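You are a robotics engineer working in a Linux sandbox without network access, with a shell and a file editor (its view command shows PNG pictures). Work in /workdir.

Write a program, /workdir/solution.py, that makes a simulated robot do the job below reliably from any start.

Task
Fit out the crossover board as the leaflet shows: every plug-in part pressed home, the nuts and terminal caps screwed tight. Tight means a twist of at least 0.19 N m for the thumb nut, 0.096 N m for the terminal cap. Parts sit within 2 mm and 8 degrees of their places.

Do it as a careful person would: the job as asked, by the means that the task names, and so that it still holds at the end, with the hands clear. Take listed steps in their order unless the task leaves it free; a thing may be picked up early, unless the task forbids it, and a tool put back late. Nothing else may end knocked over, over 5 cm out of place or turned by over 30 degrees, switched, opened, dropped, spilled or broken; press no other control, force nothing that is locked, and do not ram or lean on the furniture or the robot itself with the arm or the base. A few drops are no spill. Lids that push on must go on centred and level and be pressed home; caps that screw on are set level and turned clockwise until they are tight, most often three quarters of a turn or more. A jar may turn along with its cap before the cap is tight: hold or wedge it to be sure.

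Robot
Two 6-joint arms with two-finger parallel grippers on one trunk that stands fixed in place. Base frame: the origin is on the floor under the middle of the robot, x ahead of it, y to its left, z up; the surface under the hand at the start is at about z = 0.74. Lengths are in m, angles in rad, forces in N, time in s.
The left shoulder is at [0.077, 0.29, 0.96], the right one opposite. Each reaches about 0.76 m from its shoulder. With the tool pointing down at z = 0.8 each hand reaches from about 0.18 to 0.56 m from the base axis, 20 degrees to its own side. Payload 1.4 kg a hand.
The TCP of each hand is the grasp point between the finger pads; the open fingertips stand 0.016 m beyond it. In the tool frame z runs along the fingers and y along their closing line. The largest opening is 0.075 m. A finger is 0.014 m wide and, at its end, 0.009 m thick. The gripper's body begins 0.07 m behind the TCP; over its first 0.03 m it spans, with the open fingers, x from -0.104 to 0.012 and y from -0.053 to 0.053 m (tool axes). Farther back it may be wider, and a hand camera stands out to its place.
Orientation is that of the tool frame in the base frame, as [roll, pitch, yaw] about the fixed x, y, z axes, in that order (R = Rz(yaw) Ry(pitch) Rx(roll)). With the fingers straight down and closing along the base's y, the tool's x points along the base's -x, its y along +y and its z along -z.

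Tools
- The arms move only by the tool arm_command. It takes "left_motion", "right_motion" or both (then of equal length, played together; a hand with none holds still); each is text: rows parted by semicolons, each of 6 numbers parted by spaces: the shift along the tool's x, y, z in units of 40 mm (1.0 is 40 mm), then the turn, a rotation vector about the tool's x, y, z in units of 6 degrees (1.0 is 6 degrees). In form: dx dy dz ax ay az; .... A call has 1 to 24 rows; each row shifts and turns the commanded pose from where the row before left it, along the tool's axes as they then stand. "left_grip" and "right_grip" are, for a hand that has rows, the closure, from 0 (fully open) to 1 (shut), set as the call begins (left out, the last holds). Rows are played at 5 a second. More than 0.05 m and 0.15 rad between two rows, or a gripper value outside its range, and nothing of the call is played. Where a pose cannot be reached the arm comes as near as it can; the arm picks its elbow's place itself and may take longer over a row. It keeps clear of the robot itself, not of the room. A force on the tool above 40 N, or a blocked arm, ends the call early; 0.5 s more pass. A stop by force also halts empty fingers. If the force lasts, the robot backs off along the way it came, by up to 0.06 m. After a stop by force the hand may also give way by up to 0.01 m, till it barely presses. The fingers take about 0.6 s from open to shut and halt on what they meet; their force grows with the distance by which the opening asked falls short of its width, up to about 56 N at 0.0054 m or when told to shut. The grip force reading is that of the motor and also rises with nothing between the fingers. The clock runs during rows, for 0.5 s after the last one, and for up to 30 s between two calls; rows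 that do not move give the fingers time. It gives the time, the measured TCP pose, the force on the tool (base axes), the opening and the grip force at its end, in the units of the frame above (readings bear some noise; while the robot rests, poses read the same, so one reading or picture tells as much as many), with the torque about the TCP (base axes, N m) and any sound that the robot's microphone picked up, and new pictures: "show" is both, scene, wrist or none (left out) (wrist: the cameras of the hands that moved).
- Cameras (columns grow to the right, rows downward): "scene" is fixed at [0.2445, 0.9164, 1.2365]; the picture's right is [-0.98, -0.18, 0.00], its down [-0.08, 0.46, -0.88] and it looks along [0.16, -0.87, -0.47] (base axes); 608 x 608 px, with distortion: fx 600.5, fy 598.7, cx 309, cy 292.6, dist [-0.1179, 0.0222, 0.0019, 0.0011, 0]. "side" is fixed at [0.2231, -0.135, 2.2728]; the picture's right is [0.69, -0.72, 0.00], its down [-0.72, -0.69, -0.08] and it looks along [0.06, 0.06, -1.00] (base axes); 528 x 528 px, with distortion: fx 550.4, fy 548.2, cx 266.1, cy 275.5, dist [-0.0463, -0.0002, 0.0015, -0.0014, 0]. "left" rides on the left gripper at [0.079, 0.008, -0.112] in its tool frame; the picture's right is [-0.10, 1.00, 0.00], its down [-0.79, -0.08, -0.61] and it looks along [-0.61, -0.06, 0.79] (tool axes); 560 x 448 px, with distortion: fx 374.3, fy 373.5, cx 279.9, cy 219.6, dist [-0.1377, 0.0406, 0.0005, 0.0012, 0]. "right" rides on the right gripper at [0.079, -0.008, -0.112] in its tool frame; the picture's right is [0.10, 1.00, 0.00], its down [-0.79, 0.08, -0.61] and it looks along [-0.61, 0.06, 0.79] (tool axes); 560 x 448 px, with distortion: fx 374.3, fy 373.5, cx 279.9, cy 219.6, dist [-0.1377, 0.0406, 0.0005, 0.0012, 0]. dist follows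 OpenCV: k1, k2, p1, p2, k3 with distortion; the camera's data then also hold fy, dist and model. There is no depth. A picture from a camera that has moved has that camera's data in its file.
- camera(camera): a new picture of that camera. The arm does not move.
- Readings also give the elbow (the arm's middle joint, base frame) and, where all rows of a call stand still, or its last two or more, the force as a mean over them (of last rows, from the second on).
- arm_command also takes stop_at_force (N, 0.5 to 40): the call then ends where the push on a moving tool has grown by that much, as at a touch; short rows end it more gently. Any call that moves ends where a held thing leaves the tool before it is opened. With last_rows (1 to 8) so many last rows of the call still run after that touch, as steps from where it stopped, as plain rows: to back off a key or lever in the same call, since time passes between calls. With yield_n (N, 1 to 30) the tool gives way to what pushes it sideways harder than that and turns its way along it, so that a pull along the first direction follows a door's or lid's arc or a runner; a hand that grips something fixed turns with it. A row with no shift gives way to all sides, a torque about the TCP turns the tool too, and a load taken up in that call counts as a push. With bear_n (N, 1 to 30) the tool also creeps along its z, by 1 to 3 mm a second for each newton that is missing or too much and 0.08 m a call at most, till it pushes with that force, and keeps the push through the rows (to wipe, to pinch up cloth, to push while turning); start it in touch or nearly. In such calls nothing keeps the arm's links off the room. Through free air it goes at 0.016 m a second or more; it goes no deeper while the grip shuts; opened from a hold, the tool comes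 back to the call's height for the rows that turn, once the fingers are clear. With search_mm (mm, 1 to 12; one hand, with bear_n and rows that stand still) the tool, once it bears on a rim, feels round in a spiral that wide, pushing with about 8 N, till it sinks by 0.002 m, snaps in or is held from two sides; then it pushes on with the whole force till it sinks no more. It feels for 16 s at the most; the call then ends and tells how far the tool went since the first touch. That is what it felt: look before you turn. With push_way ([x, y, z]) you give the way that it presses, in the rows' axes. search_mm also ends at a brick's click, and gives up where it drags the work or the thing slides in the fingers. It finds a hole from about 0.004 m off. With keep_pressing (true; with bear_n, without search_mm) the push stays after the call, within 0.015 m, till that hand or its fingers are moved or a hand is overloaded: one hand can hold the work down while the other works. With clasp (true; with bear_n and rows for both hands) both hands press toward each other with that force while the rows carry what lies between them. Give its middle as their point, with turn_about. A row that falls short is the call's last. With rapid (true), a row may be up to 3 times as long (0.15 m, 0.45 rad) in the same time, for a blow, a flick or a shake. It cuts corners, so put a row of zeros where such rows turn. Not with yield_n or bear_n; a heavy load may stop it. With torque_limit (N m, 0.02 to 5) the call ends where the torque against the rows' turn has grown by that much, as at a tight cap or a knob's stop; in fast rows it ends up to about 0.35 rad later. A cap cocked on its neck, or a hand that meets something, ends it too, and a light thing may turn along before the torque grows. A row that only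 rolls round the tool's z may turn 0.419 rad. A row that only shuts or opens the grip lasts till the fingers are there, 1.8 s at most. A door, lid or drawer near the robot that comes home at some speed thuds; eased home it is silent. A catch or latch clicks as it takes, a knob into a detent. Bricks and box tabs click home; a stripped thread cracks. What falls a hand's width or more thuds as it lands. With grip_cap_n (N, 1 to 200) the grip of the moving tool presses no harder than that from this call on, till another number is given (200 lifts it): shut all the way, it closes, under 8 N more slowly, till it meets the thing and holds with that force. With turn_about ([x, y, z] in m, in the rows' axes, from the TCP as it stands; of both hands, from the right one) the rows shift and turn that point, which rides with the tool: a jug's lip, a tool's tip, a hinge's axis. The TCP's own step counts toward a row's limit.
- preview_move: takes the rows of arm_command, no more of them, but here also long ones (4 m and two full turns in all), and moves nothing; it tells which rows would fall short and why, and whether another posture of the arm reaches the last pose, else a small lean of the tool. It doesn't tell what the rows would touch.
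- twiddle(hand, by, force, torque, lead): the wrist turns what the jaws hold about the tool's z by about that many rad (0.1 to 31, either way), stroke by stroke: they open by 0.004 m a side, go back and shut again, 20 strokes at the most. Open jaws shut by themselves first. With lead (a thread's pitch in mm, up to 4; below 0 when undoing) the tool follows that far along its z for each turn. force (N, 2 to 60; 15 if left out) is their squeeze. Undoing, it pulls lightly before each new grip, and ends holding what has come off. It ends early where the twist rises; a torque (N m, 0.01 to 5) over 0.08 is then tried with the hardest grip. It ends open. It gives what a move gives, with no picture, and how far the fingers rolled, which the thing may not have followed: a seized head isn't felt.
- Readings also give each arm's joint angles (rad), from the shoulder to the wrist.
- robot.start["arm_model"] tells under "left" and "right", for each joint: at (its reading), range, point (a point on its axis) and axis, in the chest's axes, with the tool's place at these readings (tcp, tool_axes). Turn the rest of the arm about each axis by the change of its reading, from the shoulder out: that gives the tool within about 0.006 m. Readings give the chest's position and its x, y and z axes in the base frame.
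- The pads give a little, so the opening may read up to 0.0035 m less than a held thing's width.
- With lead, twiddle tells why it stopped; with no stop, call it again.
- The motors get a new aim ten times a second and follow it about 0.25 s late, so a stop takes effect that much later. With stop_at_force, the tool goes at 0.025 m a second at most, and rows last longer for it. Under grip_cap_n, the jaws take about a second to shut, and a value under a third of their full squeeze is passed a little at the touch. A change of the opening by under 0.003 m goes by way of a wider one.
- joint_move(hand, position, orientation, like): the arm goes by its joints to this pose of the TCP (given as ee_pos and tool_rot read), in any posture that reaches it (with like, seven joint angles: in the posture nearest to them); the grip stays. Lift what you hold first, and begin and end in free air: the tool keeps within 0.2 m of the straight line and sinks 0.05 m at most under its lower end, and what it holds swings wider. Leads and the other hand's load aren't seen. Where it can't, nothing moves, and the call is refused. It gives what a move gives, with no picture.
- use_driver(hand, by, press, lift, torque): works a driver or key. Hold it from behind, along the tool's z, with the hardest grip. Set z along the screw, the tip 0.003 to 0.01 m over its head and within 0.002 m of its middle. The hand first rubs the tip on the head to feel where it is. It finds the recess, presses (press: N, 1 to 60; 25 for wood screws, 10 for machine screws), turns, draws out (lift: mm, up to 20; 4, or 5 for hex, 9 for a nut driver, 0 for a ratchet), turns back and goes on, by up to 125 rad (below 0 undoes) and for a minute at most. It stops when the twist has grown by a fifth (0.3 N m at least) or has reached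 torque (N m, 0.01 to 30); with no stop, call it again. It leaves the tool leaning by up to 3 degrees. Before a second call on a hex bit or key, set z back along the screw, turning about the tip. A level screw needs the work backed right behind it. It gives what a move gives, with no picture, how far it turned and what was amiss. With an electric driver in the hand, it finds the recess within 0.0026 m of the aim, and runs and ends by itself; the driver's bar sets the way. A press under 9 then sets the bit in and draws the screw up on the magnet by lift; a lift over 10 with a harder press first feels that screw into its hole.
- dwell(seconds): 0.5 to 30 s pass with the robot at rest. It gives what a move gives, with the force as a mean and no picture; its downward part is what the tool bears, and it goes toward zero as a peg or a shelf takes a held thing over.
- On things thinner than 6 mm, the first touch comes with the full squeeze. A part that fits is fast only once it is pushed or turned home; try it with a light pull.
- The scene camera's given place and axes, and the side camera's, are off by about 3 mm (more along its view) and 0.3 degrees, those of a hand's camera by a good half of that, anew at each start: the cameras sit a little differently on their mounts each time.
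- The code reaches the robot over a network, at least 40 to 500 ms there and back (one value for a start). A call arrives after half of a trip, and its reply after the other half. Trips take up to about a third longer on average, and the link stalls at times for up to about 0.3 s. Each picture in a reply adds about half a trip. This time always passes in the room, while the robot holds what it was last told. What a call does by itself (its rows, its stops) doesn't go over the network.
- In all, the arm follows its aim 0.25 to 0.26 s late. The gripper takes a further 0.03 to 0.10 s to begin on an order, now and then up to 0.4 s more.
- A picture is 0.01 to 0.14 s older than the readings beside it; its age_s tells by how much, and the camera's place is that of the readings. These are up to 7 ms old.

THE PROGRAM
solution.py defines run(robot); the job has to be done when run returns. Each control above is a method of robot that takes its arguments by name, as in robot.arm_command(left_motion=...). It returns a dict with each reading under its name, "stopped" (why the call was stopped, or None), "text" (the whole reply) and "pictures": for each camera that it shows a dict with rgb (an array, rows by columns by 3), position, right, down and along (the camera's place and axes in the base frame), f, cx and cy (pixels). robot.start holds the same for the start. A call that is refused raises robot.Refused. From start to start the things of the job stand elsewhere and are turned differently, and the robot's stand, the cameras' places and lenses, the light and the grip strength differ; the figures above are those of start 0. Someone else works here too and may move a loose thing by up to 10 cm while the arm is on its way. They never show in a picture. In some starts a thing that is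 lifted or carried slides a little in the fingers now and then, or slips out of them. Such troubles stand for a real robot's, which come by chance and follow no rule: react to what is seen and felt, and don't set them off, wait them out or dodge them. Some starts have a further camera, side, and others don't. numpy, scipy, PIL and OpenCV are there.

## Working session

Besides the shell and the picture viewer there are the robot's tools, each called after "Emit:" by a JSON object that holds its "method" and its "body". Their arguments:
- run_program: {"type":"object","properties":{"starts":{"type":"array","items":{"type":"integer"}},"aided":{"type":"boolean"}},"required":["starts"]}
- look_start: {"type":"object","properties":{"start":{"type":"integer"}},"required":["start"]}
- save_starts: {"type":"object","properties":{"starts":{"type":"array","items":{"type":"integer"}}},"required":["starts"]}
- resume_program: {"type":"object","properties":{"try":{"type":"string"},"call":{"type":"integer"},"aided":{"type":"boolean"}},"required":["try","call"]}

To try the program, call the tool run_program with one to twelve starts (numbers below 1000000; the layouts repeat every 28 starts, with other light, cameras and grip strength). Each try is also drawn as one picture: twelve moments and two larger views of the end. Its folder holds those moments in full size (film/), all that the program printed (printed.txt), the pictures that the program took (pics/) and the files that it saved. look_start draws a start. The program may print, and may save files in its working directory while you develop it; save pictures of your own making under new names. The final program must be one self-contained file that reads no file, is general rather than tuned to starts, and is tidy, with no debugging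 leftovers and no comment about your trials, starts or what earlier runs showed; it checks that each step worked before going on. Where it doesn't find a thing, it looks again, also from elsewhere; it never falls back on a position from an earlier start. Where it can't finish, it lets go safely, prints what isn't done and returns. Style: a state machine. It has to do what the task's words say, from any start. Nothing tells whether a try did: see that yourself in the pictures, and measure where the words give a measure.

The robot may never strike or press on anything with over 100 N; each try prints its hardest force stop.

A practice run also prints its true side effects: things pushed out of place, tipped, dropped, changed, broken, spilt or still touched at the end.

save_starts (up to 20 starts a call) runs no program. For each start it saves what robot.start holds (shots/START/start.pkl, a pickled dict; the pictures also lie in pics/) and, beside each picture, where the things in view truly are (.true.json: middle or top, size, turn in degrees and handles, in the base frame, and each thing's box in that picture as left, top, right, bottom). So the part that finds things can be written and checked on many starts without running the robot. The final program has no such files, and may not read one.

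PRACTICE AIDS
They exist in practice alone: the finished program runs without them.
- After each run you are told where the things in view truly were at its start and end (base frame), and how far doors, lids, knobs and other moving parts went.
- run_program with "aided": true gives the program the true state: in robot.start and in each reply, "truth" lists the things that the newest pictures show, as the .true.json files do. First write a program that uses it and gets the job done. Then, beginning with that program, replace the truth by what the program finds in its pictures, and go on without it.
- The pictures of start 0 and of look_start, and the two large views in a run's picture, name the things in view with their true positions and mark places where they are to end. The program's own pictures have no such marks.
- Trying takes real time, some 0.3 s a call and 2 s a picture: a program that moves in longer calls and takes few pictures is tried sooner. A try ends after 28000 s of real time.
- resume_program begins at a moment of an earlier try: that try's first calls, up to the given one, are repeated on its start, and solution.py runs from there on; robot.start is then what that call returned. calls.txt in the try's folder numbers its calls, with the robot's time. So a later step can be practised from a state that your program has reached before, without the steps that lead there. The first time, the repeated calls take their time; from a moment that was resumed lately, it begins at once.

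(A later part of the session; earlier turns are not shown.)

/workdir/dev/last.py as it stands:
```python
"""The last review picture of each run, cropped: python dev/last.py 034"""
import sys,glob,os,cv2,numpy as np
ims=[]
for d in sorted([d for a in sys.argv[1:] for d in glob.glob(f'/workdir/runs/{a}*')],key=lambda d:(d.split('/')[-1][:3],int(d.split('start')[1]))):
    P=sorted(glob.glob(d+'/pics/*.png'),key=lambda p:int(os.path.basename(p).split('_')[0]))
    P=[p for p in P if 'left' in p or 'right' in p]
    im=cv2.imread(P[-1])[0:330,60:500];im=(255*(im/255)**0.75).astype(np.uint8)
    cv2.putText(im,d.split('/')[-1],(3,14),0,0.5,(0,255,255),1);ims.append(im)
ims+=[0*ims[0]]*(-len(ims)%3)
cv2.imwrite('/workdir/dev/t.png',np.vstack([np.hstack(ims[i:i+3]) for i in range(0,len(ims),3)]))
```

Emit:
{"method": "run_program", "body": {"starts": [116,122,123,124,125,126,127,128,129,130,131,139], "aided": true}}

```text
start 116: the program ran to its end; ended at 1997 s after 835 calls; force stops 0; side effects: none; picture: runs/037_start116/film.png
truly, at the start (base frame, m): large coil middle [0.426, -0.529, 0.753], turned -43.0 degrees; medium coil middle [0.317, -0.309, 0.751], turned -30.0 degrees; small coil middle [0.516, -0.502, 0.749], turned -76.0 degrees; film capacitor middle [0.592, 0.182, 0.748], turned 82.0 degrees; box capacitor middle [0.32, 0.346, 0.746], turned -122.0 degrees; film capacitor middle [0.535, 0.133, 0.748], turned 73.0 degrees; can capacitor middle [0.62, 0.237, 0.751], turned 6.0 degrees; cement resistor middle [0.345, 0.246, 0.746], turned 22.0 degrees; power resistor middle [0.316, 0.094, 0.746], turned -80.0 degrees; cement resistor middle [0.57, 0.309, 0.746], turned 154.0 degrees; tweeter fuse middle [0.342, 0.147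, 0.745], turned -93.0 degrees; link plug middle [0.595, -0.002, 0.746], turned 160.0 degrees; load plug middle [0.327, -0.167, 0.749], turned -175.0 degrees; thumb nut middle [0.327, -0.08, 0.746], turned 158.0 degrees; thumb nut middle [0.414, -0.279, 0.746], turned 13.0 degrees; thumb nut middle [0.348, -0.421, 0.746], turned -27.0 degrees
truly, at the end (base frame, m): large coil middle [0.505, 0.025, 0.769], turned -6.0 degrees; medium coil middle [0.504, -0.06, 0.767], turned -90.0 degrees; small coil middle [0.505, -0.136, 0.765], turned -30.0 degrees; film capacitor middle [0.44, -0.065, 0.774], turned -90.0 degrees; box capacitor middle [0.44, -0.015, 0.771], turned 90.0 degrees; film capacitor middle [0.44, 0.035, 0.774], turned 90.0 degrees; can capacitor middle [0.44, -0.115, 0.777], turned 90.0 degrees; cement resistor middle [0.388, -0.065, 0.774], turned -90.0 degrees; power resistor middle [0.388, -0.015, 0.776], turned -90.0 degrees; cement resistor middle [0.388, 0.035, 0.774], turned -90.0 degrees; tweeter fuse middle [0.388, -0.12, 0.771], turned 90.0 degrees; link plug middle [0.44, -0.158, 0.772], turned -90.0 degrees; load plug middle [0.388, -0.185, 0.772], turned -90.0 degrees; thumb nut middle [0.505, -0.135, 0.78], turned -115.0 degrees; thumb nut middle [0.505, -0.06, 0.784], turned 131.0 degrees; thumb nut middle [0.505, 0.025, 0.788], turned 104.0 degrees

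start 122: the program ran to its end; ended at 2989 s after 1196 calls; force stops 0; side effects: none; picture: runs/037_start122/film.png
truly, at the start (base frame, m): large coil middle [0.374, -0.375, 0.753], turned 108.0 degrees; medium coil middle [0.264, -0.33, 0.751], turned -146.0 degrees; small coil middle [0.288, -0.145, 0.749], turned 31.0 degrees; film capacitor middle [0.253, 0.419, 0.748], turned -171.0 degrees; box capacitor middle [0.49, 0.469, 0.746], turned -170.0 degrees; film capacitor middle [0.258, 0.35, 0.748], turned -106.0 degrees; can capacitor middle [0.493, 0.57, 0.751], turned -99.0 degrees; cement resistor middle [0.511, 0.363, 0.746], turned -85.0 degrees; power resistor middle [0.298, 0.646, 0.746], turned -132.0 degrees; cement resistor middle [0.36, 0.285, 0.755], turned 180.0 degrees; tweeter fuse middle [0.487, 0.304, 0.745], turned 100.0 degrees; link plug middle [0.342, 0.588, 0.746], turned -90.0 degrees; load plug middle [0.263, 0.504, 0.749], turned -93.0 degrees; thumb nut middle [0.444, -0.12, 0.746], turned 36.0 degrees; thumb nut middle [0.323, -0.074, 0.746], turned -22.0 degrees; thumb nut middle [0.51, 0.078, 0.746], turned -45.0 degrees
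truly, at the end (base frame, m): large coil middle [0.405, 0.225, 0.769], turned 123.0 degrees; medium coil middle [0.404, 0.14, 0.767], turned 88.0 degrees; small coil middle [0.405, 0.065, 0.765], turned -120.0 degrees; film capacitor middle [0.34, 0.235, 0.774], turned -90.0 degrees; box capacitor middle [0.34, 0.185, 0.771], turned 90.0 degrees; film capacitor middle [0.34, 0.135, 0.774], turned 90.0 degrees; can capacitor middle [0.34, 0.085, 0.777], turned -90.0 degrees; cement resistor middle [0.288, 0.235, 0.774], turned 90.0 degrees; power resistor middle [0.288, 0.185, 0.776], turned 90.0 degrees; cement resistor middle [0.288, 0.135, 0.774], turned 90.0 degrees; tweeter fuse middle [0.288, 0.08, 0.771], turned 90.0 degrees; link plug middle [0.34, 0.042, 0.772], turned -90.0 degrees; load plug middle [0.288, 0.015, 0.772], turned 90.0 degrees; thumb nut middle [0.405, 0.065, 0.78], turned 107.0 degrees; thumb nut middle [0.405, 0.225, 0.788], turned 173.0 degrees; thumb nut middle [0.405, 0.14, 0.784], turned 115.0 degrees
FIT: a move was stopped in row 15 (right hand): the held thing left the tool; the commanded pose is now the measured one
FIT: the cement resistor has moved in the fingers

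start 123: the program ran to its end; ended at 1995 s after 810 calls; force stops 0; side effects: none; picture: runs/037_start123/film.png
truly, at the start (base frame, m): large coil middle [0.35, -0.344, 0.753], turned 152.0 degrees; medium coil middle [0.379, -0.457, 0.751], turned 163.0 degrees; small coil middle [0.526, -0.393, 0.749], turned 58.0 degrees; film capacitor middle [0.303, 0.407, 0.748], turned 45.0 degrees; box capacitor middle [0.594, 0.285, 0.746], turned -124.0 degrees; film capacitor middle [0.36, 0.491, 0.748], turned -170.0 degrees; can capacitor middle [0.529, 0.099, 0.751], turned -79.0 degrees; cement resistor middle [0.407, 0.16, 0.752], turned -132.0 degrees; power resistor middle [0.292, 0.179, 0.746], turned -29.0 degrees; cement resistor middle [0.397, 0.391, 0.746], turned -80.0 degrees; tweeter fuse middle [0.504, 0.219, 0.745], turned 55.0 degrees; link plug middle [0.568, 0.227, 0.746], turned 165.0 degrees; load plug middle [0.266, 0.0, 0.749], turned -27.0 degrees; thumb nut middle [0.633, -0.235, 0.746], turned 92.0 degrees; thumb nut middle [0.425, -0.205, 0.746], turned 15.0 degrees; thumb nut middle [0.37, -0.262, 0.746], turned -162.0 degrees
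truly, at the end (base frame, m): large coil middle [0.456, 0.075, 0.769], turned -91.0 degrees; medium coil middle [0.454, -0.011, 0.767], turned 46.0 degrees; small coil middle [0.455, -0.086, 0.765], turned 96.0 degrees; film capacitor middle [0.39, 0.085, 0.774], turned 90.0 degrees; box capacitor middle [0.39, 0.035, 0.771], turned -90.0 degrees; film capacitor middle [0.39, -0.015, 0.774], turned -90.0 degrees; can capacitor middle [0.39, -0.065, 0.777], turned -90.0 degrees; cement resistor middle [0.338, -0.015, 0.774], turned -90.0 degrees; power resistor middle [0.338, 0.035, 0.776], turned 90.0 degrees; cement resistor middle [0.338, 0.085, 0.774], turned 90.0 degrees; tweeter fuse middle [0.338, -0.07, 0.771], turned -90.0 degrees; link plug middle [0.39, -0.108, 0.772], turned -90.0 degrees; load plug middle [0.338, -0.135, 0.772], turned 90.0 degrees; thumb nut middle [0.455, -0.01, 0.784], turned 145.0 degrees; thumb nut middle [0.455, 0.075, 0.788], turned -6.0 degrees; thumb nut middle [0.455, -0.085, 0.78], turned -1.0 degrees
PICK: a move was stopped in row 5 (right hand): the held thing left the tool; the commanded pose is now the measured one
FIT: the tweeter fuse has moved in the fingers

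start 124: the program ran to its end; ended at 2373 s after 904 calls; force stops 0; side effects: none; picture: runs/037_start124/film.png
truly, at the start (base frame, m): large coil middle [0.367, -0.274, 0.753], turned -150.0 degrees; medium coil middle [0.333, -0.366, 0.751], turned 54.0 degrees; small coil middle [0.538, -0.033, 0.749], turned 127.0 degrees; film capacitor middle [0.443, 0.471, 0.748], turned -83.0 degrees; box capacitor middle [0.278, -0.044, 0.746], turned -46.0 degrees; film capacitor middle [0.384, 0.155, 0.748], turned 179.0 degrees; can capacitor middle [0.477, 0.242, 0.751], turned 11.0 degrees; cement resistor middle [0.617, 0.224, 0.746], turned 38.0 degrees; power resistor middle [0.306, 0.34, 0.746], turned 82.0 degrees; cement resistor middle [0.499, 0.311, 0.746], turned 36.0 degrees; tweeter fuse middle [0.332, 0.511, 0.745], turned 79.0 degrees; link plug middle [0.581, 0.049, 0.746], turned 4.0 degrees; load plug middle [0.271, 0.072, 0.749], turned -179.0 degrees; thumb nut middle [0.477, -0.338, 0.746], turned 98.0 degrees; thumb nut middle [0.526, -0.197, 0.746], turned 167.0 degrees; thumb nut middle [0.259, -0.28, 0.746], turned 93.0 degrees
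truly, at the end (base frame, m): large coil middle [0.455, 0.075, 0.769], turned 179.0 degrees; medium coil middle [0.454, -0.01, 0.767], turned -98.0 degrees; small coil middle [0.455, -0.085, 0.765], turned 128.0 degrees; film capacitor middle [0.39, 0.085, 0.774], turned 90.0 degrees; box capacitor middle [0.39, 0.035, 0.771], turned 90.0 degrees; film capacitor middle [0.39, -0.015, 0.774], turned -90.0 degrees; can capacitor middle [0.39, -0.065, 0.777], turned -90.0 degrees; cement resistor middle [0.338, -0.015, 0.774], turned 90.0 degrees; power resistor middle [0.338, 0.035, 0.776], turned 90.0 degrees; cement resistor middle [0.338, 0.085, 0.774], turned 90.0 degrees; tweeter fuse middle [0.338, -0.07, 0.771], turned 90.0 degrees; link plug middle [0.39, -0.108, 0.772], turned -90.0 degrees; load plug middle [0.338, -0.135, 0.772], turned 90.0 degrees; thumb nut middle [0.455, 0.075, 0.788], turned -148.0 degrees; thumb nut middle [0.455, -0.01, 0.784], turned -96.0 degrees; thumb nut middle [0.455, -0.085, 0.78], turned 147.0 degrees
PICK: a move was stopped in row 5 (right hand): the held thing left the tool; the commanded pose is now the measured one
DECIDE: a move was stopped in row 1 (left hand): the held thing left the tool; the commanded pose is now the measured one
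EXAMINE: a move was refused: row 3 steps farther than a row can; nothing moved
FIT: the power resistor has moved in the fingers
FIT: the cement resistor has moved in the fingers

start 125: the program ran to its end; ended at 2144 s after 869 calls; force stops 0; side effects: none; picture: runs/037_start125/film.png
truly, at the start (base frame, m): large coil middle [0.315, -0.487, 0.753], turned -47.0 degrees; medium coil middle [0.541, -0.212, 0.751], turned 43.0 degrees; small coil middle [0.275, -0.052, 0.749], turned 161.0 degrees; film capacitor middle [0.277, 0.225, 0.748], turned -140.0 degrees; box capacitor middle [0.516, 0.129, 0.753], turned -178.0 degrees; film capacitor middle [0.278, 0.294, 0.748], turned 59.0 degrees; can capacitor middle [0.33, 0.194, 0.751], turned -89.0 degrees; cement resistor middle [0.551, 0.354, 0.746], turned -113.0 degrees; power resistor middle [0.43, 0.19, 0.759], turned -90.0 degrees; cement resistor middle [0.516, 0.221, 0.746], turned -47.0 degrees; tweeter fuse middle [0.278, 0.345, 0.745], turned -17.0 degrees; link plug middle [0.286, 0.002, 0.751], turned -80.0 degrees; load plug middle [0.274, 0.391, 0.749], turned -45.0 degrees; thumb nut middle [0.557, -0.077, 0.746], turned -78.0 degrees; thumb nut middle [0.471, -0.216, 0.746], turned -120.0 degrees; thumb nut middle [0.338, -0.203, 0.746], turned 8.0 degrees
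truly, at the end (base frame, m): large coil middle [0.454, 0.125, 0.769], turned 89.0 degrees; medium coil middle [0.455, 0.041, 0.767], turned -128.0 degrees; small coil middle [0.455, -0.036, 0.765], turned 56.0 degrees; film capacitor middle [0.39, 0.135, 0.774], turned -90.0 degrees; box capacitor middle [0.39, 0.085, 0.771], turned -90.0 degrees; film capacitor middle [0.39, 0.035, 0.774], turned -90.0 degrees; can capacitor middle [0.39, -0.015, 0.777], turned 90.0 degrees; cement resistor middle [0.338, 0.135, 0.774], turned -90.0 degrees; power resistor middle [0.338, 0.085, 0.776], turned -90.0 degrees; cement resistor middle [0.338, 0.035, 0.774], turned 90.0 degrees; tweeter fuse middle [0.338, -0.02, 0.771], turned 90.0 degrees; link plug middle [0.39, -0.058, 0.772], turned 90.0 degrees; load plug middle [0.338, -0.085, 0.772], turned -90.0 degrees; thumb nut middle [0.455, -0.035, 0.78], turned 22.0 degrees; thumb nut middle [0.455, 0.04, 0.784], turned -51.0 degrees; thumb nut middle [0.455, 0.125, 0.788], turned -175.0 degrees

start 126: the program ran to its end; ended at 1824 s after 749 calls; force stops 0; side effects: none; picture: runs/037_start126/film.png
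truly, at the start (base frame, m): large coil middle [0.336, -0.48, 0.753], turned -47.0 degrees; medium coil middle [0.424, -0.32, 0.751], turned -133.0 degrees; small coil middle [0.32, -0.183, 0.749], turned 164.0 degrees; film capacitor middle [0.44, 0.318, 0.748], turned -160.0 degrees; box capacitor middle [0.219, -0.02, 0.746], turned 52.0 degrees; film capacitor middle [0.252, 0.41, 0.748], turned 73.0 degrees; can capacitor middle [0.525, 0.297, 0.751], turned 124.0 degrees; cement resistor middle [0.442, 0.425, 0.746], turned -11.0 degrees; power resistor middle [0.23, 0.36, 0.746], turned -175.0 degrees; cement resistor middle [0.271, 0.495, 0.746], turned -153.0 degrees; tweeter fuse middle [0.459, 0.207, 0.745], turned -119.0 degrees; link plug middle [0.512, 0.044, 0.746], turned -171.0 degrees; load plug middle [0.25, 0.272, 0.749], turned -44.0 degrees; thumb nut middle [0.396, -0.241, 0.746], turned -5.0 degrees; thumb nut middle [0.287, -0.312, 0.746], turned 84.0 degrees; thumb nut middle [0.233, -0.094, 0.746], turned -32.0 degrees
truly, at the end (base frame, m): large coil middle [0.405, 0.125, 0.769], turned 111.0 degrees; medium coil middle [0.406, 0.04, 0.767], turned 98.0 degrees; small coil middle [0.404, -0.035, 0.765], turned -54.0 degrees; film capacitor middle [0.34, 0.035, 0.774], turned 90.0 degrees; box capacitor middle [0.34, 0.085, 0.771], turned 90.0 degrees; film capacitor middle [0.34, 0.135, 0.774], turned -90.0 degrees; can capacitor middle [0.34, -0.015, 0.777], turned 90.0 degrees; cement resistor middle [0.288, 0.135, 0.774], turned 90.0 degrees; power resistor middle [0.288, 0.085, 0.776], turned 90.0 degrees; cement resistor middle [0.288, 0.035, 0.774], turned 90.0 degrees; tweeter fuse middle [0.288, -0.021, 0.771], turned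 -90.0 degrees; link plug middle [0.34, -0.058, 0.772], turned 90.0 degrees; load plug middle [0.288, -0.085, 0.772], turned -90.0 degrees; thumb nut middle [0.405, 0.04, 0.784], turned 134.0 degrees; thumb nut middle [0.405, 0.125, 0.788], turned -124.0 degrees; thumb nut middle [0.405, -0.035, 0.78], turned 80.0 degrees

start 127: the program ran to its end; ended at 1992 s after 864 calls; force stops 0; side effects: none; picture: runs/037_start127/film.png
truly, at the start (base frame, m): large coil middle [0.46, -0.267, 0.753], turned -113.0 degrees; medium coil middle [0.674, -0.187, 0.751], turned -89.0 degrees; small coil middle [0.566, -0.333, 0.749], turned 117.0 degrees; film capacitor middle [0.489, 0.504, 0.748], turned -130.0 degrees; box capacitor middle [0.278, 0.22, 0.746], turned 174.0 degrees; film capacitor middle [0.299, 0.324, 0.748], turned -174.0 degrees; can capacitor middle [0.579, 0.48, 0.751], turned 156.0 degrees; cement resistor middle [0.539, 0.282, 0.746], turned 119.0 degrees; power resistor middle [0.558, 0.356, 0.746], turned -14.0 degrees; cement resistor middle [0.386, 0.345, 0.746], turned 82.0 degrees; tweeter fuse middle [0.282, 0.134, 0.745], turned -96.0 degrees; link plug middle [0.281, 0.069, 0.746], turned 141.0 degrees; load plug middle [0.291, 0.377, 0.749], turned -25.0 degrees; thumb nut middle [0.554, 0.029, 0.746], turned 157.0 degrees; thumb nut middle [0.326, -0.282, 0.746], turned 46.0 degrees; thumb nut middle [0.33, -0.408, 0.746], turned -11.0 degrees
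truly, at the end (base frame, m): large coil middle [0.455, 0.174, 0.769], turned -16.0 degrees; medium coil middle [0.455, 0.09, 0.767], turned -59.0 degrees; small coil middle [0.454, 0.015, 0.765], turned 5.0 degrees; film capacitor middle [0.39, 0.185, 0.774], turned 90.0 degrees; box capacitor middle [0.39, 0.135, 0.771], turned 90.0 degrees; film capacitor middle [0.39, 0.085, 0.774], turned 90.0 degrees; can capacitor middle [0.39, 0.035, 0.777], turned 90.0 degrees; cement resistor middle [0.338, 0.085, 0.774], turned 90.0 degrees; power resistor middle [0.338, 0.135, 0.776], turned 90.0 degrees; cement resistor middle [0.338, 0.185, 0.774], turned 90.0 degrees; tweeter fuse middle [0.338, 0.03, 0.771], turned -90.0 degrees; link plug middle [0.39, -0.008, 0.772], turned 90.0 degrees; load plug middle [0.338, -0.035, 0.772], turned -90.0 degrees; thumb nut middle [0.455, 0.175, 0.788], turned -138.0 degrees; thumb nut middle [0.455, 0.015, 0.78], turned -178.0 degrees; thumb nut middle [0.455, 0.09, 0.784], turned 4.0 degrees
FIT: the medium coil does not go in
PICK: the thumb nut is not where it was
FIT: the power resistor has moved in the fingers

start 128: the program ran to its end; ended at 2229 s after 923 calls; force stops 0; side effects: none; picture: runs/037_start128/film.png
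truly, at the start (base frame, m): large coil middle [0.42, -0.26, 0.753], turned -76.0 degrees; medium coil middle [0.347, -0.091, 0.751], turned 151.0 degrees; small coil middle [0.403, -0.181, 0.749], turned 161.0 degrees; film capacitor middle [0.63, 0.169, 0.748], turned 70.0 degrees; box capacitor middle [0.588, 0.618, 0.746], turned -106.0 degrees; film capacitor middle [0.324, 0.491, 0.748], turned 113.0 degrees; can capacitor middle [0.591, 0.332, 0.751], turned -94.0 degrees; cement resistor middle [0.373, 0.605, 0.746], turned -20.0 degrees; power resistor middle [0.63, 0.539, 0.746], turned 124.0 degrees; cement resistor middle [0.564, 0.272, 0.751], turned 89.0 degrees; tweeter fuse middle [0.547, 0.558, 0.745], turned 7.0 degrees; link plug middle [0.606, 0.231, 0.746], turned -23.0 degrees; load plug middle [0.349, 0.447, 0.749], turned -48.0 degrees; thumb nut middle [0.61, 0.069, 0.746], turned -145.0 degrees; thumb nut middle [0.501, -0.165, 0.746], turned 142.0 degrees; thumb nut middle [0.576, 0.019, 0.746], turned 105.0 degrees
truly, at the end (base frame, m): large coil middle [0.504, 0.225, 0.769], turned -1.0 degrees; medium coil middle [0.505, 0.141, 0.767], turned -178.0 degrees; small coil middle [0.506, 0.065, 0.765], turned -168.0 degrees; film capacitor middle [0.44, 0.235, 0.774], turned -90.0 degrees; box capacitor middle [0.44, 0.185, 0.771], turned 90.0 degrees; film capacitor middle [0.44, 0.135, 0.774], turned -90.0 degrees; can capacitor middle [0.44, 0.085, 0.777], turned -90.0 degrees; cement resistor middle [0.388, 0.235, 0.774], turned -90.0 degrees; power resistor middle [0.388, 0.185, 0.776], turned 90.0 degrees; cement resistor middle [0.388, 0.135, 0.774], turned -90.0 degrees; tweeter fuse middle [0.388, 0.08, 0.771], turned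 -90.0 degrees; link plug middle [0.44, 0.042, 0.772], turned 90.0 degrees; load plug middle [0.388, 0.015, 0.772], turned 90.0 degrees; thumb nut middle [0.505, 0.14, 0.784], turned -85.0 degrees; thumb nut middle [0.505, 0.065, 0.78], turned -154.0 degrees; thumb nut middle [0.505, 0.225, 0.788], turned 158.0 degrees
FIT: the box capacitor does not go in

start 129: the program ran to its end; ended at 2221 s after 868 calls; force stops 0; side effects: none; picture: runs/037_start129/film.png
truly, at the start (base frame, m): large coil middle [0.655, -0.424, 0.753], turned -133.0 degrees; medium coil middle [0.459, -0.382, 0.751], turned 146.0 degrees; small coil middle [0.587, -0.304, 0.749], turned -19.0 degrees; film capacitor middle [0.348, 0.308, 0.748], turned 57.0 degrees; box capacitor middle [0.603, -0.076, 0.746], turned -29.0 degrees; film capacitor middle [0.615, 0.25, 0.748], turned 152.0 degrees; can capacitor middle [0.442, 0.219, 0.751], turned 177.0 degrees; cement resistor middle [0.54, 0.431, 0.746], turned -50.0 degrees; power resistor middle [0.43, 0.464, 0.746], turned 41.0 degrees; cement resistor middle [0.61, 0.083, 0.746], turned -51.0 degrees; tweeter fuse middle [0.466, 0.331, 0.754], turned -79.0 degrees; link plug middle [0.347, 0.233, 0.746], turned -143.0 degrees; load plug middle [0.419, 0.139, 0.752], turned 180.0 degrees; thumb nut middle [0.598, -0.237, 0.746], turned -54.0 degrees; thumb nut middle [0.397, -0.288, 0.746], turned -166.0 degrees; thumb nut middle [0.348, -0.424, 0.746], turned -38.0 degrees
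truly, at the end (base frame, m): large coil middle [0.505, 0.075, 0.769], turned -87.0 degrees; medium coil middle [0.505, -0.011, 0.767], turned 173.0 degrees; small coil middle [0.505, -0.086, 0.765], turned 12.0 degrees; film capacitor middle [0.44, -0.015, 0.774], turned -90.0 degrees; box capacitor middle [0.44, 0.035, 0.771], turned -90.0 degrees; film capacitor middle [0.44, 0.085, 0.774], turned 90.0 degrees; can capacitor middle [0.44, -0.065, 0.777], turned -90.0 degrees; cement resistor middle [0.388, 0.085, 0.774], turned 90.0 degrees; power resistor middle [0.388, 0.035, 0.776], turned 90.0 degrees; cement resistor middle [0.388, -0.015, 0.774], turned -90.0 degrees; tweeter fuse middle [0.388, -0.07, 0.771], turned -90.0 degrees; link plug middle [0.44, -0.108, 0.772], turned 90.0 degrees; load plug middle [0.388, -0.135, 0.772], turned 90.0 degrees; thumb nut middle [0.505, -0.01, 0.784], turned -2.0 degrees; thumb nut middle [0.505, -0.085, 0.78], turned -38.0 degrees; thumb nut middle [0.505, 0.075, 0.788], turned -12.0 degrees
FIT: the medium coil has moved in the fingers
FIT: the medium coil has moved in the fingers
FIT: the medium coil does not go in
FIT: the cement resistor has moved in the fingers

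start 130: the program ran to its end; ended at 1493 s after 605 calls; force stops 0; side effects: none; picture: runs/037_start130/film.png
truly, at the start (base frame, m): large coil middle [0.62, -0.206, 0.753], turned 26.0 degrees; medium coil middle [0.463, -0.376, 0.751], turned -93.0 degrees; small coil middle [0.419, -0.118, 0.749], turned 154.0 degrees; film capacitor middle [0.374, 0.29, 0.748], turned 27.0 degrees; box capacitor middle [0.507, 0.407, 0.746], turned -50.0 degrees; film capacitor middle [0.698, 0.446, 0.748], turned -124.0 degrees; can capacitor middle [0.439, 0.523, 0.751], turned 84.0 degrees; cement resistor middle [0.491, 0.272, 0.746], turned -33.0 degrees; power resistor middle [0.39, 0.59, 0.746], turned -116.0 degrees; cement resistor middle [0.631, 0.465, 0.746], turned 2.0 degrees; tweeter fuse middle [0.392, 0.496, 0.745], turned 156.0 degrees; link plug middle [0.561, 0.549, 0.746], turned 86.0 degrees; load plug middle [0.699, 0.259, 0.749], turned -13.0 degrees; thumb nut middle [0.549, -0.303, 0.746], turned -40.0 degrees; thumb nut middle [0.442, -0.252, 0.746], turned -125.0 degrees; thumb nut middle [0.582, -0.103, 0.746], turned -176.0 degrees
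truly, at the end (base frame, m): large coil middle [0.555, 0.175, 0.769], turned 131.0 degrees; medium coil middle [0.555, 0.09, 0.767], turned -85.0 degrees; small coil middle [0.556, 0.015, 0.765], turned -161.0 degrees; film capacitor middle [0.374, 0.29, 0.748], turned 27.0 degrees; box capacitor middle [0.507, 0.407, 0.746], turned -50.0 degrees; film capacitor middle [0.698, 0.446, 0.748], turned -124.0 degrees; can capacitor middle [0.439, 0.523, 0.751], turned 84.0 degrees; cement resistor middle [0.491, 0.272, 0.746], turned -33.0 degrees; power resistor middle [0.39, 0.59, 0.746], turned -116.0 degrees; cement resistor middle [0.631, 0.465, 0.746], turned 2.0 degrees; tweeter fuse middle [0.392, 0.496, 0.745], turned 156.0 degrees; link plug middle [0.561, 0.549, 0.746], turned 86.0 degrees; load plug middle [0.699, 0.259, 0.749], turned -13.0 degrees; thumb nut middle [0.555, 0.175, 0.788], turned -124.0 degrees; thumb nut middle [0.555, 0.09, 0.784], turned 139.0 degrees; thumb nut middle [0.515, -0.141, 0.746], turned 64.0 degrees
FIT: the large coil has moved in the fingers
PICK: the medium coil is not where it was
FIT: the medium coil does not go in
PICK: the fingers have met something
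TIGHTEN: the thumb nut is not on its stud
PICK: the thumb nut cannot be reached
FIT: the thumb nut does not go in
FIT: the thumb nut does not go in
FIT: the thumb nut does not go in
PICK: the thumb nut is not where it was
PICK: the thumb nut is not where it was
PICK: the thumb nut is not where it was
ABORT

start 131: the program ran to its end; ended at 2167 s after 853 calls; force stops 0; side effects: none; picture: runs/037_start131/film.png
truly, at the start (base frame, m): large coil middle [0.447, -0.347, 0.753], turned -140.0 degrees; medium coil middle [0.298, -0.167, 0.751], turned 114.0 degrees; small coil middle [0.393, -0.233, 0.749], turned 82.0 degrees; film capacitor middle [0.29, 0.316, 0.748], turned 89.0 degrees; box capacitor middle [0.552, 0.341, 0.746], turned 54.0 degrees; film capacitor middle [0.509, 0.256, 0.748], turned 104.0 degrees; can capacitor middle [0.281, 0.509, 0.751], turned -119.0 degrees; cement resistor middle [0.513, 0.19, 0.753], turned 1.0 degrees; power resistor middle [0.513, 0.135, 0.754], turned 34.0 degrees; cement resistor middle [0.352, 0.521, 0.746], turned 141.0 degrees; tweeter fuse middle [0.293, 0.394, 0.745], turned 151.0 degrees; link plug middle [0.31, 0.262, 0.746], turned -43.0 degrees; load plug middle [0.497, 0.356, 0.749], turned 131.0 degrees; thumb nut middle [0.435, -0.172, 0.746], turned 47.0 degrees; thumb nut middle [0.526, -0.242, 0.746], turned -168.0 degrees; thumb nut middle [0.57, -0.336, 0.746], turned 172.0 degrees
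truly, at the end (base frame, m): large coil middle [0.454, 0.175, 0.769], turned -27.0 degrees; medium coil middle [0.454, 0.09, 0.767], turned 144.0 degrees; small coil middle [0.455, 0.015, 0.765], turned 143.0 degrees; film capacitor middle [0.39, 0.185, 0.774], turned -90.0 degrees; box capacitor middle [0.39, 0.135, 0.771], turned -90.0 degrees; film capacitor middle [0.39, 0.085, 0.774], turned 90.0 degrees; can capacitor middle [0.39, 0.035, 0.777], turned 90.0 degrees; cement resistor middle [0.338, 0.185, 0.774], turned -90.0 degrees; power resistor middle [0.338, 0.135, 0.776], turned 90.0 degrees; cement resistor middle [0.338, 0.085, 0.774], turned -90.0 degrees; tweeter fuse middle [0.338, 0.03, 0.771], turned 90.0 degrees; link plug middle [0.39, -0.008, 0.772], turned 90.0 degrees; load plug middle [0.338, -0.035, 0.772], turned 90.0 degrees; thumb nut middle [0.455, 0.015, 0.78], turned 121.0 degrees; thumb nut middle [0.455, 0.175, 0.788], turned -40.0 degrees; thumb nut middle [0.455, 0.09, 0.784], turned -72.0 degrees
PICK: the fingers have met something
PICK: the fingers have met something

start 139: the program ran to its end; ended at 2031 s after 865 calls; force stops 0; side effects: none; picture: runs/037_start139/film.png
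truly, at the start (base frame, m): large coil middle [0.359, -0.261, 0.753], turned 171.0 degrees; medium coil middle [0.494, -0.308, 0.751], turned 45.0 degrees; small coil middle [0.428, -0.228, 0.749], turned 18.0 degrees; film capacitor middle [0.331, 0.305, 0.748], turned 134.0 degrees; box capacitor middle [0.564, 0.239, 0.746], turned -137.0 degrees; film capacitor middle [0.428, 0.501, 0.748], turned -127.0 degrees; can capacitor middle [0.624, 0.253, 0.751], turned 102.0 degrees; cement resistor middle [0.339, 0.243, 0.746], turned 81.0 degrees; power resistor middle [0.604, 0.309, 0.746], turned 115.0 degrees; cement resistor middle [0.525, 0.429, 0.746], turned 86.0 degrees; tweeter fuse middle [0.345, 0.489, 0.745], turned -136.0 degrees; link plug middle [0.464, 0.401, 0.752], turned -96.0 degrees; load plug middle [0.347, 0.428, 0.749], turned -19.0 degrees; thumb nut middle [0.566, -0.296, 0.746], turned 94.0 degrees; thumb nut middle [0.606, -0.065, 0.746], turned 169.0 degrees; thumb nut middle [0.567, -0.144, 0.746], turned 88.0 degrees
truly, at the end (base frame, m): large coil middle [0.504, 0.125, 0.769], turned 176.0 degrees; medium coil middle [0.505, 0.039, 0.767], turned 127.0 degrees; small coil middle [0.505, -0.036, 0.765], turned 4.0 degrees; film capacitor middle [0.44, 0.035, 0.774], turned 90.0 degrees; box capacitor middle [0.44, 0.085, 0.771], turned 90.0 degrees; film capacitor middle [0.44, 0.136, 0.774], turned 90.0 degrees; can capacitor middle [0.44, -0.015, 0.777], turned -90.0 degrees; cement resistor middle [0.388, 0.035, 0.774], turned 90.0 degrees; power resistor middle [0.388, 0.085, 0.776], turned -90.0 degrees; cement resistor middle [0.388, 0.135, 0.774], turned -90.0 degrees; tweeter fuse middle [0.388, -0.02, 0.771],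 turned -90.0 degrees; link plug middle [0.44, -0.058, 0.772], turned -90.0 degrees; load plug middle [0.388, -0.085, 0.772], turned -90.0 degrees; thumb nut middle [0.505, 0.04, 0.784], turned -143.0 degrees; thumb nut middle [0.505, -0.035, 0.78], turned -152.0 degrees; thumb nut middle [0.505, 0.125, 0.788], turned 159.0 degrees
FIT: the cement resistor has moved in the fingers
FIT: the power resistor has moved in the fingers
```

```bash
cd /workdir; grep -n "" runs/037_start130/log.txt | sed -n '/LOCATE thumb/,$p' | cut -d: -f2- | grep -v "refit\|  top \|DECIDE $\|FIT $" | cut -c1-175 | head -130
```

```text
#238 t539 cpu39 LOCATE thumb nut
    measure thumb nut 2 False [91.4, -171.2, -8.7] up [0.0, 0.0, 1.0] score 1.45  oriented
    measure thumb nut 3 True [90.8, -170.9, -8.3] up [-0.18, 0.02, 0.98] score 1.46  
#242 t549 cpu40 PICK 
    pick right closing [-0.0, -1.0, 0.0] z [-0.49, 0.0, -0.87] at [8.2, -0.0, 14.3] down -0.77
    settle #250 [0.2, 0.2, -3.9]
    settle #255 [-1.0, -1.7, -5.8]
!!! PICK: the fingers have met something
#255 t569 cpu41 RECOVER 
#257 t572 cpu41 LOCATE thumb nut
    measure thumb nut 2 True [55.1, -372.6, -6.9] up [0.01, 0.01, 1.0] score 1.74  oriented
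#260 t577 cpu41 PICK 
    pick right closing [0.97, -0.26, 0.0] z [-0.0, -0.01, -1.0] at [0.0, 0.1, 14.5] down -1.0
    took #266 right [26.0, 26.0] 24.4
      hold 0.66   [0.3, -0.4, 0.3, 0.1, 0.0, 0.0] TRUE [-5.1, 2.7, -0.9] yaw 50 tilt 0 vs 1
#267 t592 cpu42 SET_DOWN 
      hold 0.66   [-0.0, 0.0, 0.0, 0.1, 0.0, -0.0] TRUE [-2.7, -3.3, 1.8] yaw 49 tilt 2 vs 0
    release right off [-69.8, -25.0, -31.7] tool x [0.87, -0.5, -0.01] z [-0.02, 0.0, -1.0]
    laid [-131.8, -10.0, -9.7]
#274 t609 cpu43 LOCATE thumb nut
    measure thumb nut 2 True [-136.2, -12.8, -9.8] up [0.0, 0.01, 1.0] score 1.47  oriented
#279 t619 cpu43 PICK 
    pick left closing [0.0, 1.0, -0.0] z [0.34, -0.0, -0.94] at [-5.6, 0.0, 15.5] down -0.94
    took #283 left [26.0, 26.0] 24.2
      hold 0.78   [0.1, 0.0, 0.1, -0.0, 0.1, -0.0] TRUE [0.9, 0.0, 1.2] yaw -57 tilt 1 vs 0
      hold 0.82   [0.0, 0.1, -0.0, -0.1, 0.1, 0.0] TRUE [0.7, -0.5, 1.6] yaw -57 tilt 0 vs 0
    hover left learned False trim [0.0, 0.0, 0.0, 0.0, 0.0, 0.0] tool z [0.21, 0.28, -0.94]
    touch #286 aim [0.0, 5.0, 0.0] got [-1.9, 6.4, -0.5] z 8.8 TRUE [0.2, 0.1, 1.6] yaw -57 tilt 1 vs 0
    touch #287 aim [0.0, 0.0, 0.0] got [0.2, -0.3, -0.1] z 5.3 TRUE [0.7, 0.5, 1.0] yaw -56 tilt 0 vs 0
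    swing #288 left 135.0 got 134.7 z 37.8 tilt -0.94 op 24.2 
    release left off [0.4, -0.5, 5.7] tool x [-0.12, 0.93, -0.35] z [0.05, -0.35, -0.94]
    seen thumb  True 1 0.79 0.94 [0.1, 0.1, 0.4] h 5.0 TRUE [1.0, 0.4, 1.4] yaw -10 tilt 0 vs 0
#291 t651 cpu44 TIGHTEN thumb nut
    seen thumb  True 2 0.87 0.97 [0.1, 0.2, 0.7] h 5.0 TRUE [0.9, 0.5, 1.4] yaw -10 tilt 0 vs 0
    swing #302 left 150.0 got 150.0 z 37.5 tilt -0.91 op 24.7 
    swing #328 left 150.0 got 87.5 z 33.2 tilt -0.91 op 24.8 stopped
    swing #330 left 40.0 got 109.2 z 33.2 tilt -0.91 op 24.2 stopped
    swing #331 left 40.0 got 110.9 z 33.2 tilt -0.91 op 24.1 stopped
      wrench #331 True 0.4
    seen thumb  True 1 0.77 0.91 [0.0, 0.1, -0.1] h 0.0 TRUE [0.8, 0.5, 0.4] yaw -34 tilt 0 vs 0
#333 t820 cpu45 LOCATE thumb nut
    measure thumb nut 2 True [-55.5, -319.6, -12.3] up [-0.0, 0.0, 1.0] score 1.44 rough 
    measure thumb nut 3 True [-54.1, -319.0, -15.2] up [0.0, 0.0, 1.0] score 1.34  oriented
#339 t830 cpu47 PICK 
    pick right closing [1.0, 0.0, 0.0] z [0.0, -0.0, -1.0] at [0.0, 0.0, 16.5] down -1.0
    settle #346 [1.6, 0.6, 2.2]
    took #350 right [26.0, 26.0] 24.6
      hold 0.5   [0.4, -1.1, 0.7, 0.0, 0.1, 0.0] TRUE [-2.7, -3.6, 6.7] yaw -33 tilt 0 vs 1
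#351 t852 cpu47 SET_DOWN 
      hold 0.71   [-0.3, -0.5, 0.4, 0.0, -0.0, -0.0] TRUE [-5.3, 0.7, 4.2] yaw -32 tilt 1 vs 0
    release right off [3.4, -109.2, -32.4] tool x [-0.5, 0.87, -0.02] z [0.0, -0.02, -1.0]
    laid [-58.6, -214.2, -12.4]
#357 t865 cpu48 LOCATE thumb nut
    measure thumb nut 2 True [-63.6, -212.2, -10.0] up [0.01, -0.0, 1.0] score 1.55  oriented
#359 t868 cpu49 PICK 
    pick left closing [0.71, 0.71, -0.0] z [0.35, -0.35, -0.87] at [-5.8, 5.8, 14.4] down -0.87
    settle #365 [0.8, -0.1, 1.8]
    settle #369 [1.2, -1.0, 1.9]
    took #370 left [26.0, 26.0] 24.1
      hold 0.75   [0.1, -0.2, 0.4, 0.1, 0.2, -0.0] TRUE [2.3, 1.7, 1.1] yaw 0 tilt 0 vs 0
#371 t885 cpu49 SET_DOWN 
      hold 0.65   [-0.0, 0.0, -0.1, 0.2, 0.2, 0.0] TRUE [0.7, 0.2, 0.7] yaw -1 tilt 1 vs 1
    release left off [-70.7, 2.2, -32.0] tool x [-0.83, -0.23, -0.5] z [0.48, 0.14, -0.87]
    laid [-132.7, 17.2, -10.0]
#377 t896 cpu50 LOCATE thumb nut
    measure thumb nut 2 True [-132.7, 17.5, -9.8] up [0.01, -0.0, 1.0] score 1.79  oriented
#379 t901 cpu50 PICK 
    pick left closing [-0.26, 0.97, 0.0] z [0.48, 0.13, -0.87] at [-7.9, -2.1, 14.3] down -0.87
    took #388 left [26.0, 26.0] 24.0
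      hold 0.65   [0.2, 0.0, 0.3, -0.0, 0.1, -0.0] TRUE [0.4, -0.4, 0.8] yaw 61 tilt 0 vs 0
    short #391 left 6.6 [-1.0, 28.0, -42.0, 14.0, 6.0, -2.0]
      hold 0.84   [0.0, 0.0, -0.0, -0.1, 0.2, 0.0] TRUE [0.4, -0.0, 1.1] yaw 62 tilt 0 vs 1
    hover left learned True trim [-0.0, 0.1, -0.1, -0.0, 0.1, 0.0] tool z [0.39, 0.31, -0.87]
    touch #392 aim [-1.3, 4.8, 0.0] got [-4.9, 8.5, -0.1] z 5.1 TRUE [0.8, 0.5, 1.3] yaw 61 tilt 0 vs 1
    touch #393 aim [0.0, 0.0, 0.0] got [0.6, 0.7, 0.5] z 5.0 TRUE [0.7, -0.3, 1.4] yaw 61 tilt 0 vs 0
    touch #394 aim [-0.8, -0.9, -0.3] got [-0.3, -0.4, -0.5] z 5.5 TRUE [1.2, 1.0, 1.9] yaw 61 tilt 1 vs 0
    touch #395 aim [0.1, -1.7, -0.0] got [-0.0, -0.1, 0.1] z 5.2 TRUE [1.0, 0.6, 1.2] yaw 60 tilt 0 vs 0
    touch #396 aim [0.7, -2.5, -0.1] got [-0.2, -0.6, 0.0] z 5.5 TRUE [1.0, 1.1, 0.9] yaw 61 tilt 0 vs 0
    touch #397 aim [2.2, -1.8, -0.1] got [-0.5, -0.4, -0.3] z 5.2 TRUE [1.3, 1.1, 1.2] yaw 61 tilt 0 vs 1
    touch #398 aim [3.8, -1.3, 0.1] got [-0.2, -0.3, -0.1] z 5.2 TRUE [1.1, 0.9, 1.2] yaw 61 tilt 0 vs 1
    touch #399 aim [5.1, -1.1, 0.1] got [-0.2, -0.6, -0.3] z 5.4 TRUE [0.9, 1.1, 2.0] yaw 61 tilt 0 vs 1
    touch #400 aim [6.3, -0.8, 0.3] got [3.7, -1.4, 0.2] z 9.0 TRUE [1.0, 0.3, 1.4] yaw 60 tilt 1 vs 0
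    touch #401 aim [2.7, 2.2, 0.2] got [0.0, 0.2, -0.2] z 5.4 TRUE [1.1, 0.3, 1.0] yaw 61 tilt 0 vs 0
    swing #402 left 120.0 got 119.7 z 33.9 tilt -0.87 op 24.0 
    release left off [-0.1, -0.6, 5.9] tool x [-0.12, 0.86, -0.49] z [0.07, -0.49, -0.87]
    seen thumb  True 1 0.75 0.9 [0.2, 0.1, 0.5] h 5.0 TRUE [1.0, 0.5, 1.4] yaw -59 tilt 0 vs 0
#405 t971 cpu51 TIGHTEN thumb nut
    seen thumb  True 2 0.81 0.89 [0.1, 0.3, 1.1] h 5.0 TRUE [1.0, 0.5, 1.4] yaw -59 tilt 0 vs 0
    settle #414 [-0.6, 0.5, -1.6]
    swing #417 left 105.0 got 105.0 z 33.5 tilt -0.91 op 25.5 
    #455 [] stopped in row 15 (left hand): the held thing left the tool; the commanded pose is now the measured one
    swing #455 left 105.0 got 103.6 z 29.1 tilt -0.91 op 0.1 stopped
!!! TIGHTEN: the thumb nut is not on its stud
#455 t1165 cpu52 RECOVER 
#458 t1169 cpu52 TIGHTEN thumb nut
    seen thumb  True 2 0.79 0.85 [-0.1, 0.2, -0.4] h 0.6 TRUE [1.0, 0.5, -0.1] yaw 52 tilt 0 vs 0
    settle #471 [0.6, -1.5, 1.7]
    swing #472 left 105.0 got 28.8 z 29.1 tilt -0.91 op 24.6 stopped
    swing #475 left 40.0 got 66.3 z 29.1 tilt -0.91 op 23.4 
    #476 [] stopped in row 14 (left hand): the held thing left the tool; the commanded pose is now the measured one
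    swing #476 left 38.7 got 85.1 z 29.1 tilt -0.91 op 0.0 stopped
    swing #477 left 19.9 got 103.7 z 29.1 tilt -0.91 op 0.0 
      wrench #477 False 0.4
    swing #479 left 105.0 got 29.0 z 28.8 tilt -0.91 op 25.2 stopped
    swing #481 left 40.0 got 29.3 z 28.8 tilt -0.91 op 24.4 stopped
    swing #482 left 40.0 got 29.5 z 28.8 tilt -0.91 op 24.4 stopped
      wrench #482 True 0.36
    seen thumb  True 1 0.84 0.92 [0.0, 0.0, -0.2] h 0.0 TRUE [1.0, 0.5, 0.4] yaw 49 tilt 0 vs 0
#484 t1225 cpu52 LOCATE thumb nut
    measure thumb nut 2 True [86.3, -172.3, -8.5] up [-0.01, 0.0, 1.0] score 1.52 rough 
    measure thumb nut 3 True [91.2, -171.8, -16.2] up [-0.0, 0.0, 1.0] score 1.49  oriented
#490 t1234 cpu54 PICK 
!!! PICK: the thumb nut cannot be reached
#490 t1234 cpu55 RECOVER 
#491 t1238 cpu55 LOCATE thumb nut
    short #493 right 8.2 [4.0, -2.0, -14.0, 5.0, 2.0, -5.0]
    measure thumb nut 2 True [88.6, -172.4, -9.9] up [-0.0, -0.0, 1.0] score 1.29 rough 
    measure thumb nut 3 True [89.3, -171.9, -4.6] up [-0.19, -0.03, 0.98] score 1.44  
#494 t1245 cpu57 PICK 
    pick right closing [1.0, 0.0, 0.0] z [0.0, -0.62, -0.78] at [0.0, 10.8, 13.7] down -0.75
    settle #501 [-2.2, -0.3, 0.3]
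    settle #506 [-1.4, 0.5, -2.9]
    took #507 right [26.0, 26.0] 24.6
      hold 0.48   [0.0, 0.1, -0.1, -0.1, 0.0, -0.0] TRUE [-5.8, -0.4, -4.8] yaw 89 tilt 2 vs 12
#508 t1267 cpu57 EXAMINE 
      hold 0.49   [-0.2, 0.0, -0.0, 0.1, -0.0, 0.0] TRUE [1.5, -1.3, 1.4] yaw 79 tilt 32 vs 40
      hold 0.48   [-0.0, -0.1, 0.3, -0.0, -0.0, 0.0] TRUE [1.7, -1.0, 2.0] yaw -88 tilt 53 vs 62
      hold 0.5   [-0.1, 0.1, -0.3, -0.2, -0.0, 0.0] TRUE [1.1, -0.6, -0.3] yaw 82 tilt 78 vs 87
    examined [-0.2, 0.1, -0.1, -0.1, -0.1, -0.0]
      hold 0.46   [0.1, 0.0, 0.0, -0.1, 0.0, 0.0] TRUE [-6.0, -0.4, -6.7] yaw 89 tilt 10 vs 0
```

```bash
cd /workdir; ls; ls runs | tail -20; wc -l src/*.py; python dev/last.py 037
```

```text
dev
fits.pkl
holds.pkl
pics
runs
shots
solution.py
src
start0
036_start116
036_start117
036_start118
036_start119
036_start120
036_start121
036_start122
036_start123
037_start116
037_start122
037_start123
037_start124
037_start125
037_start126
037_start127
037_start128
037_start129
037_start130
037_start131
037_start139
   135 src/a_geom.py
   147 src/b_model.py
   276 src/c_view.py
   105 src/d_calib.py
    88 src/e_hand.py
   276 src/f_fit.py
    94 src/f_paint.py
    76 src/g_space.py
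   278 src/h_rig.py
   198 src/i_move.py
   372 src/j_grasp.py
   260 src/k_see.py
   250 src/l_work.py
   173 src/m_fit.py
   216 src/n_main.py
  2944 total
```

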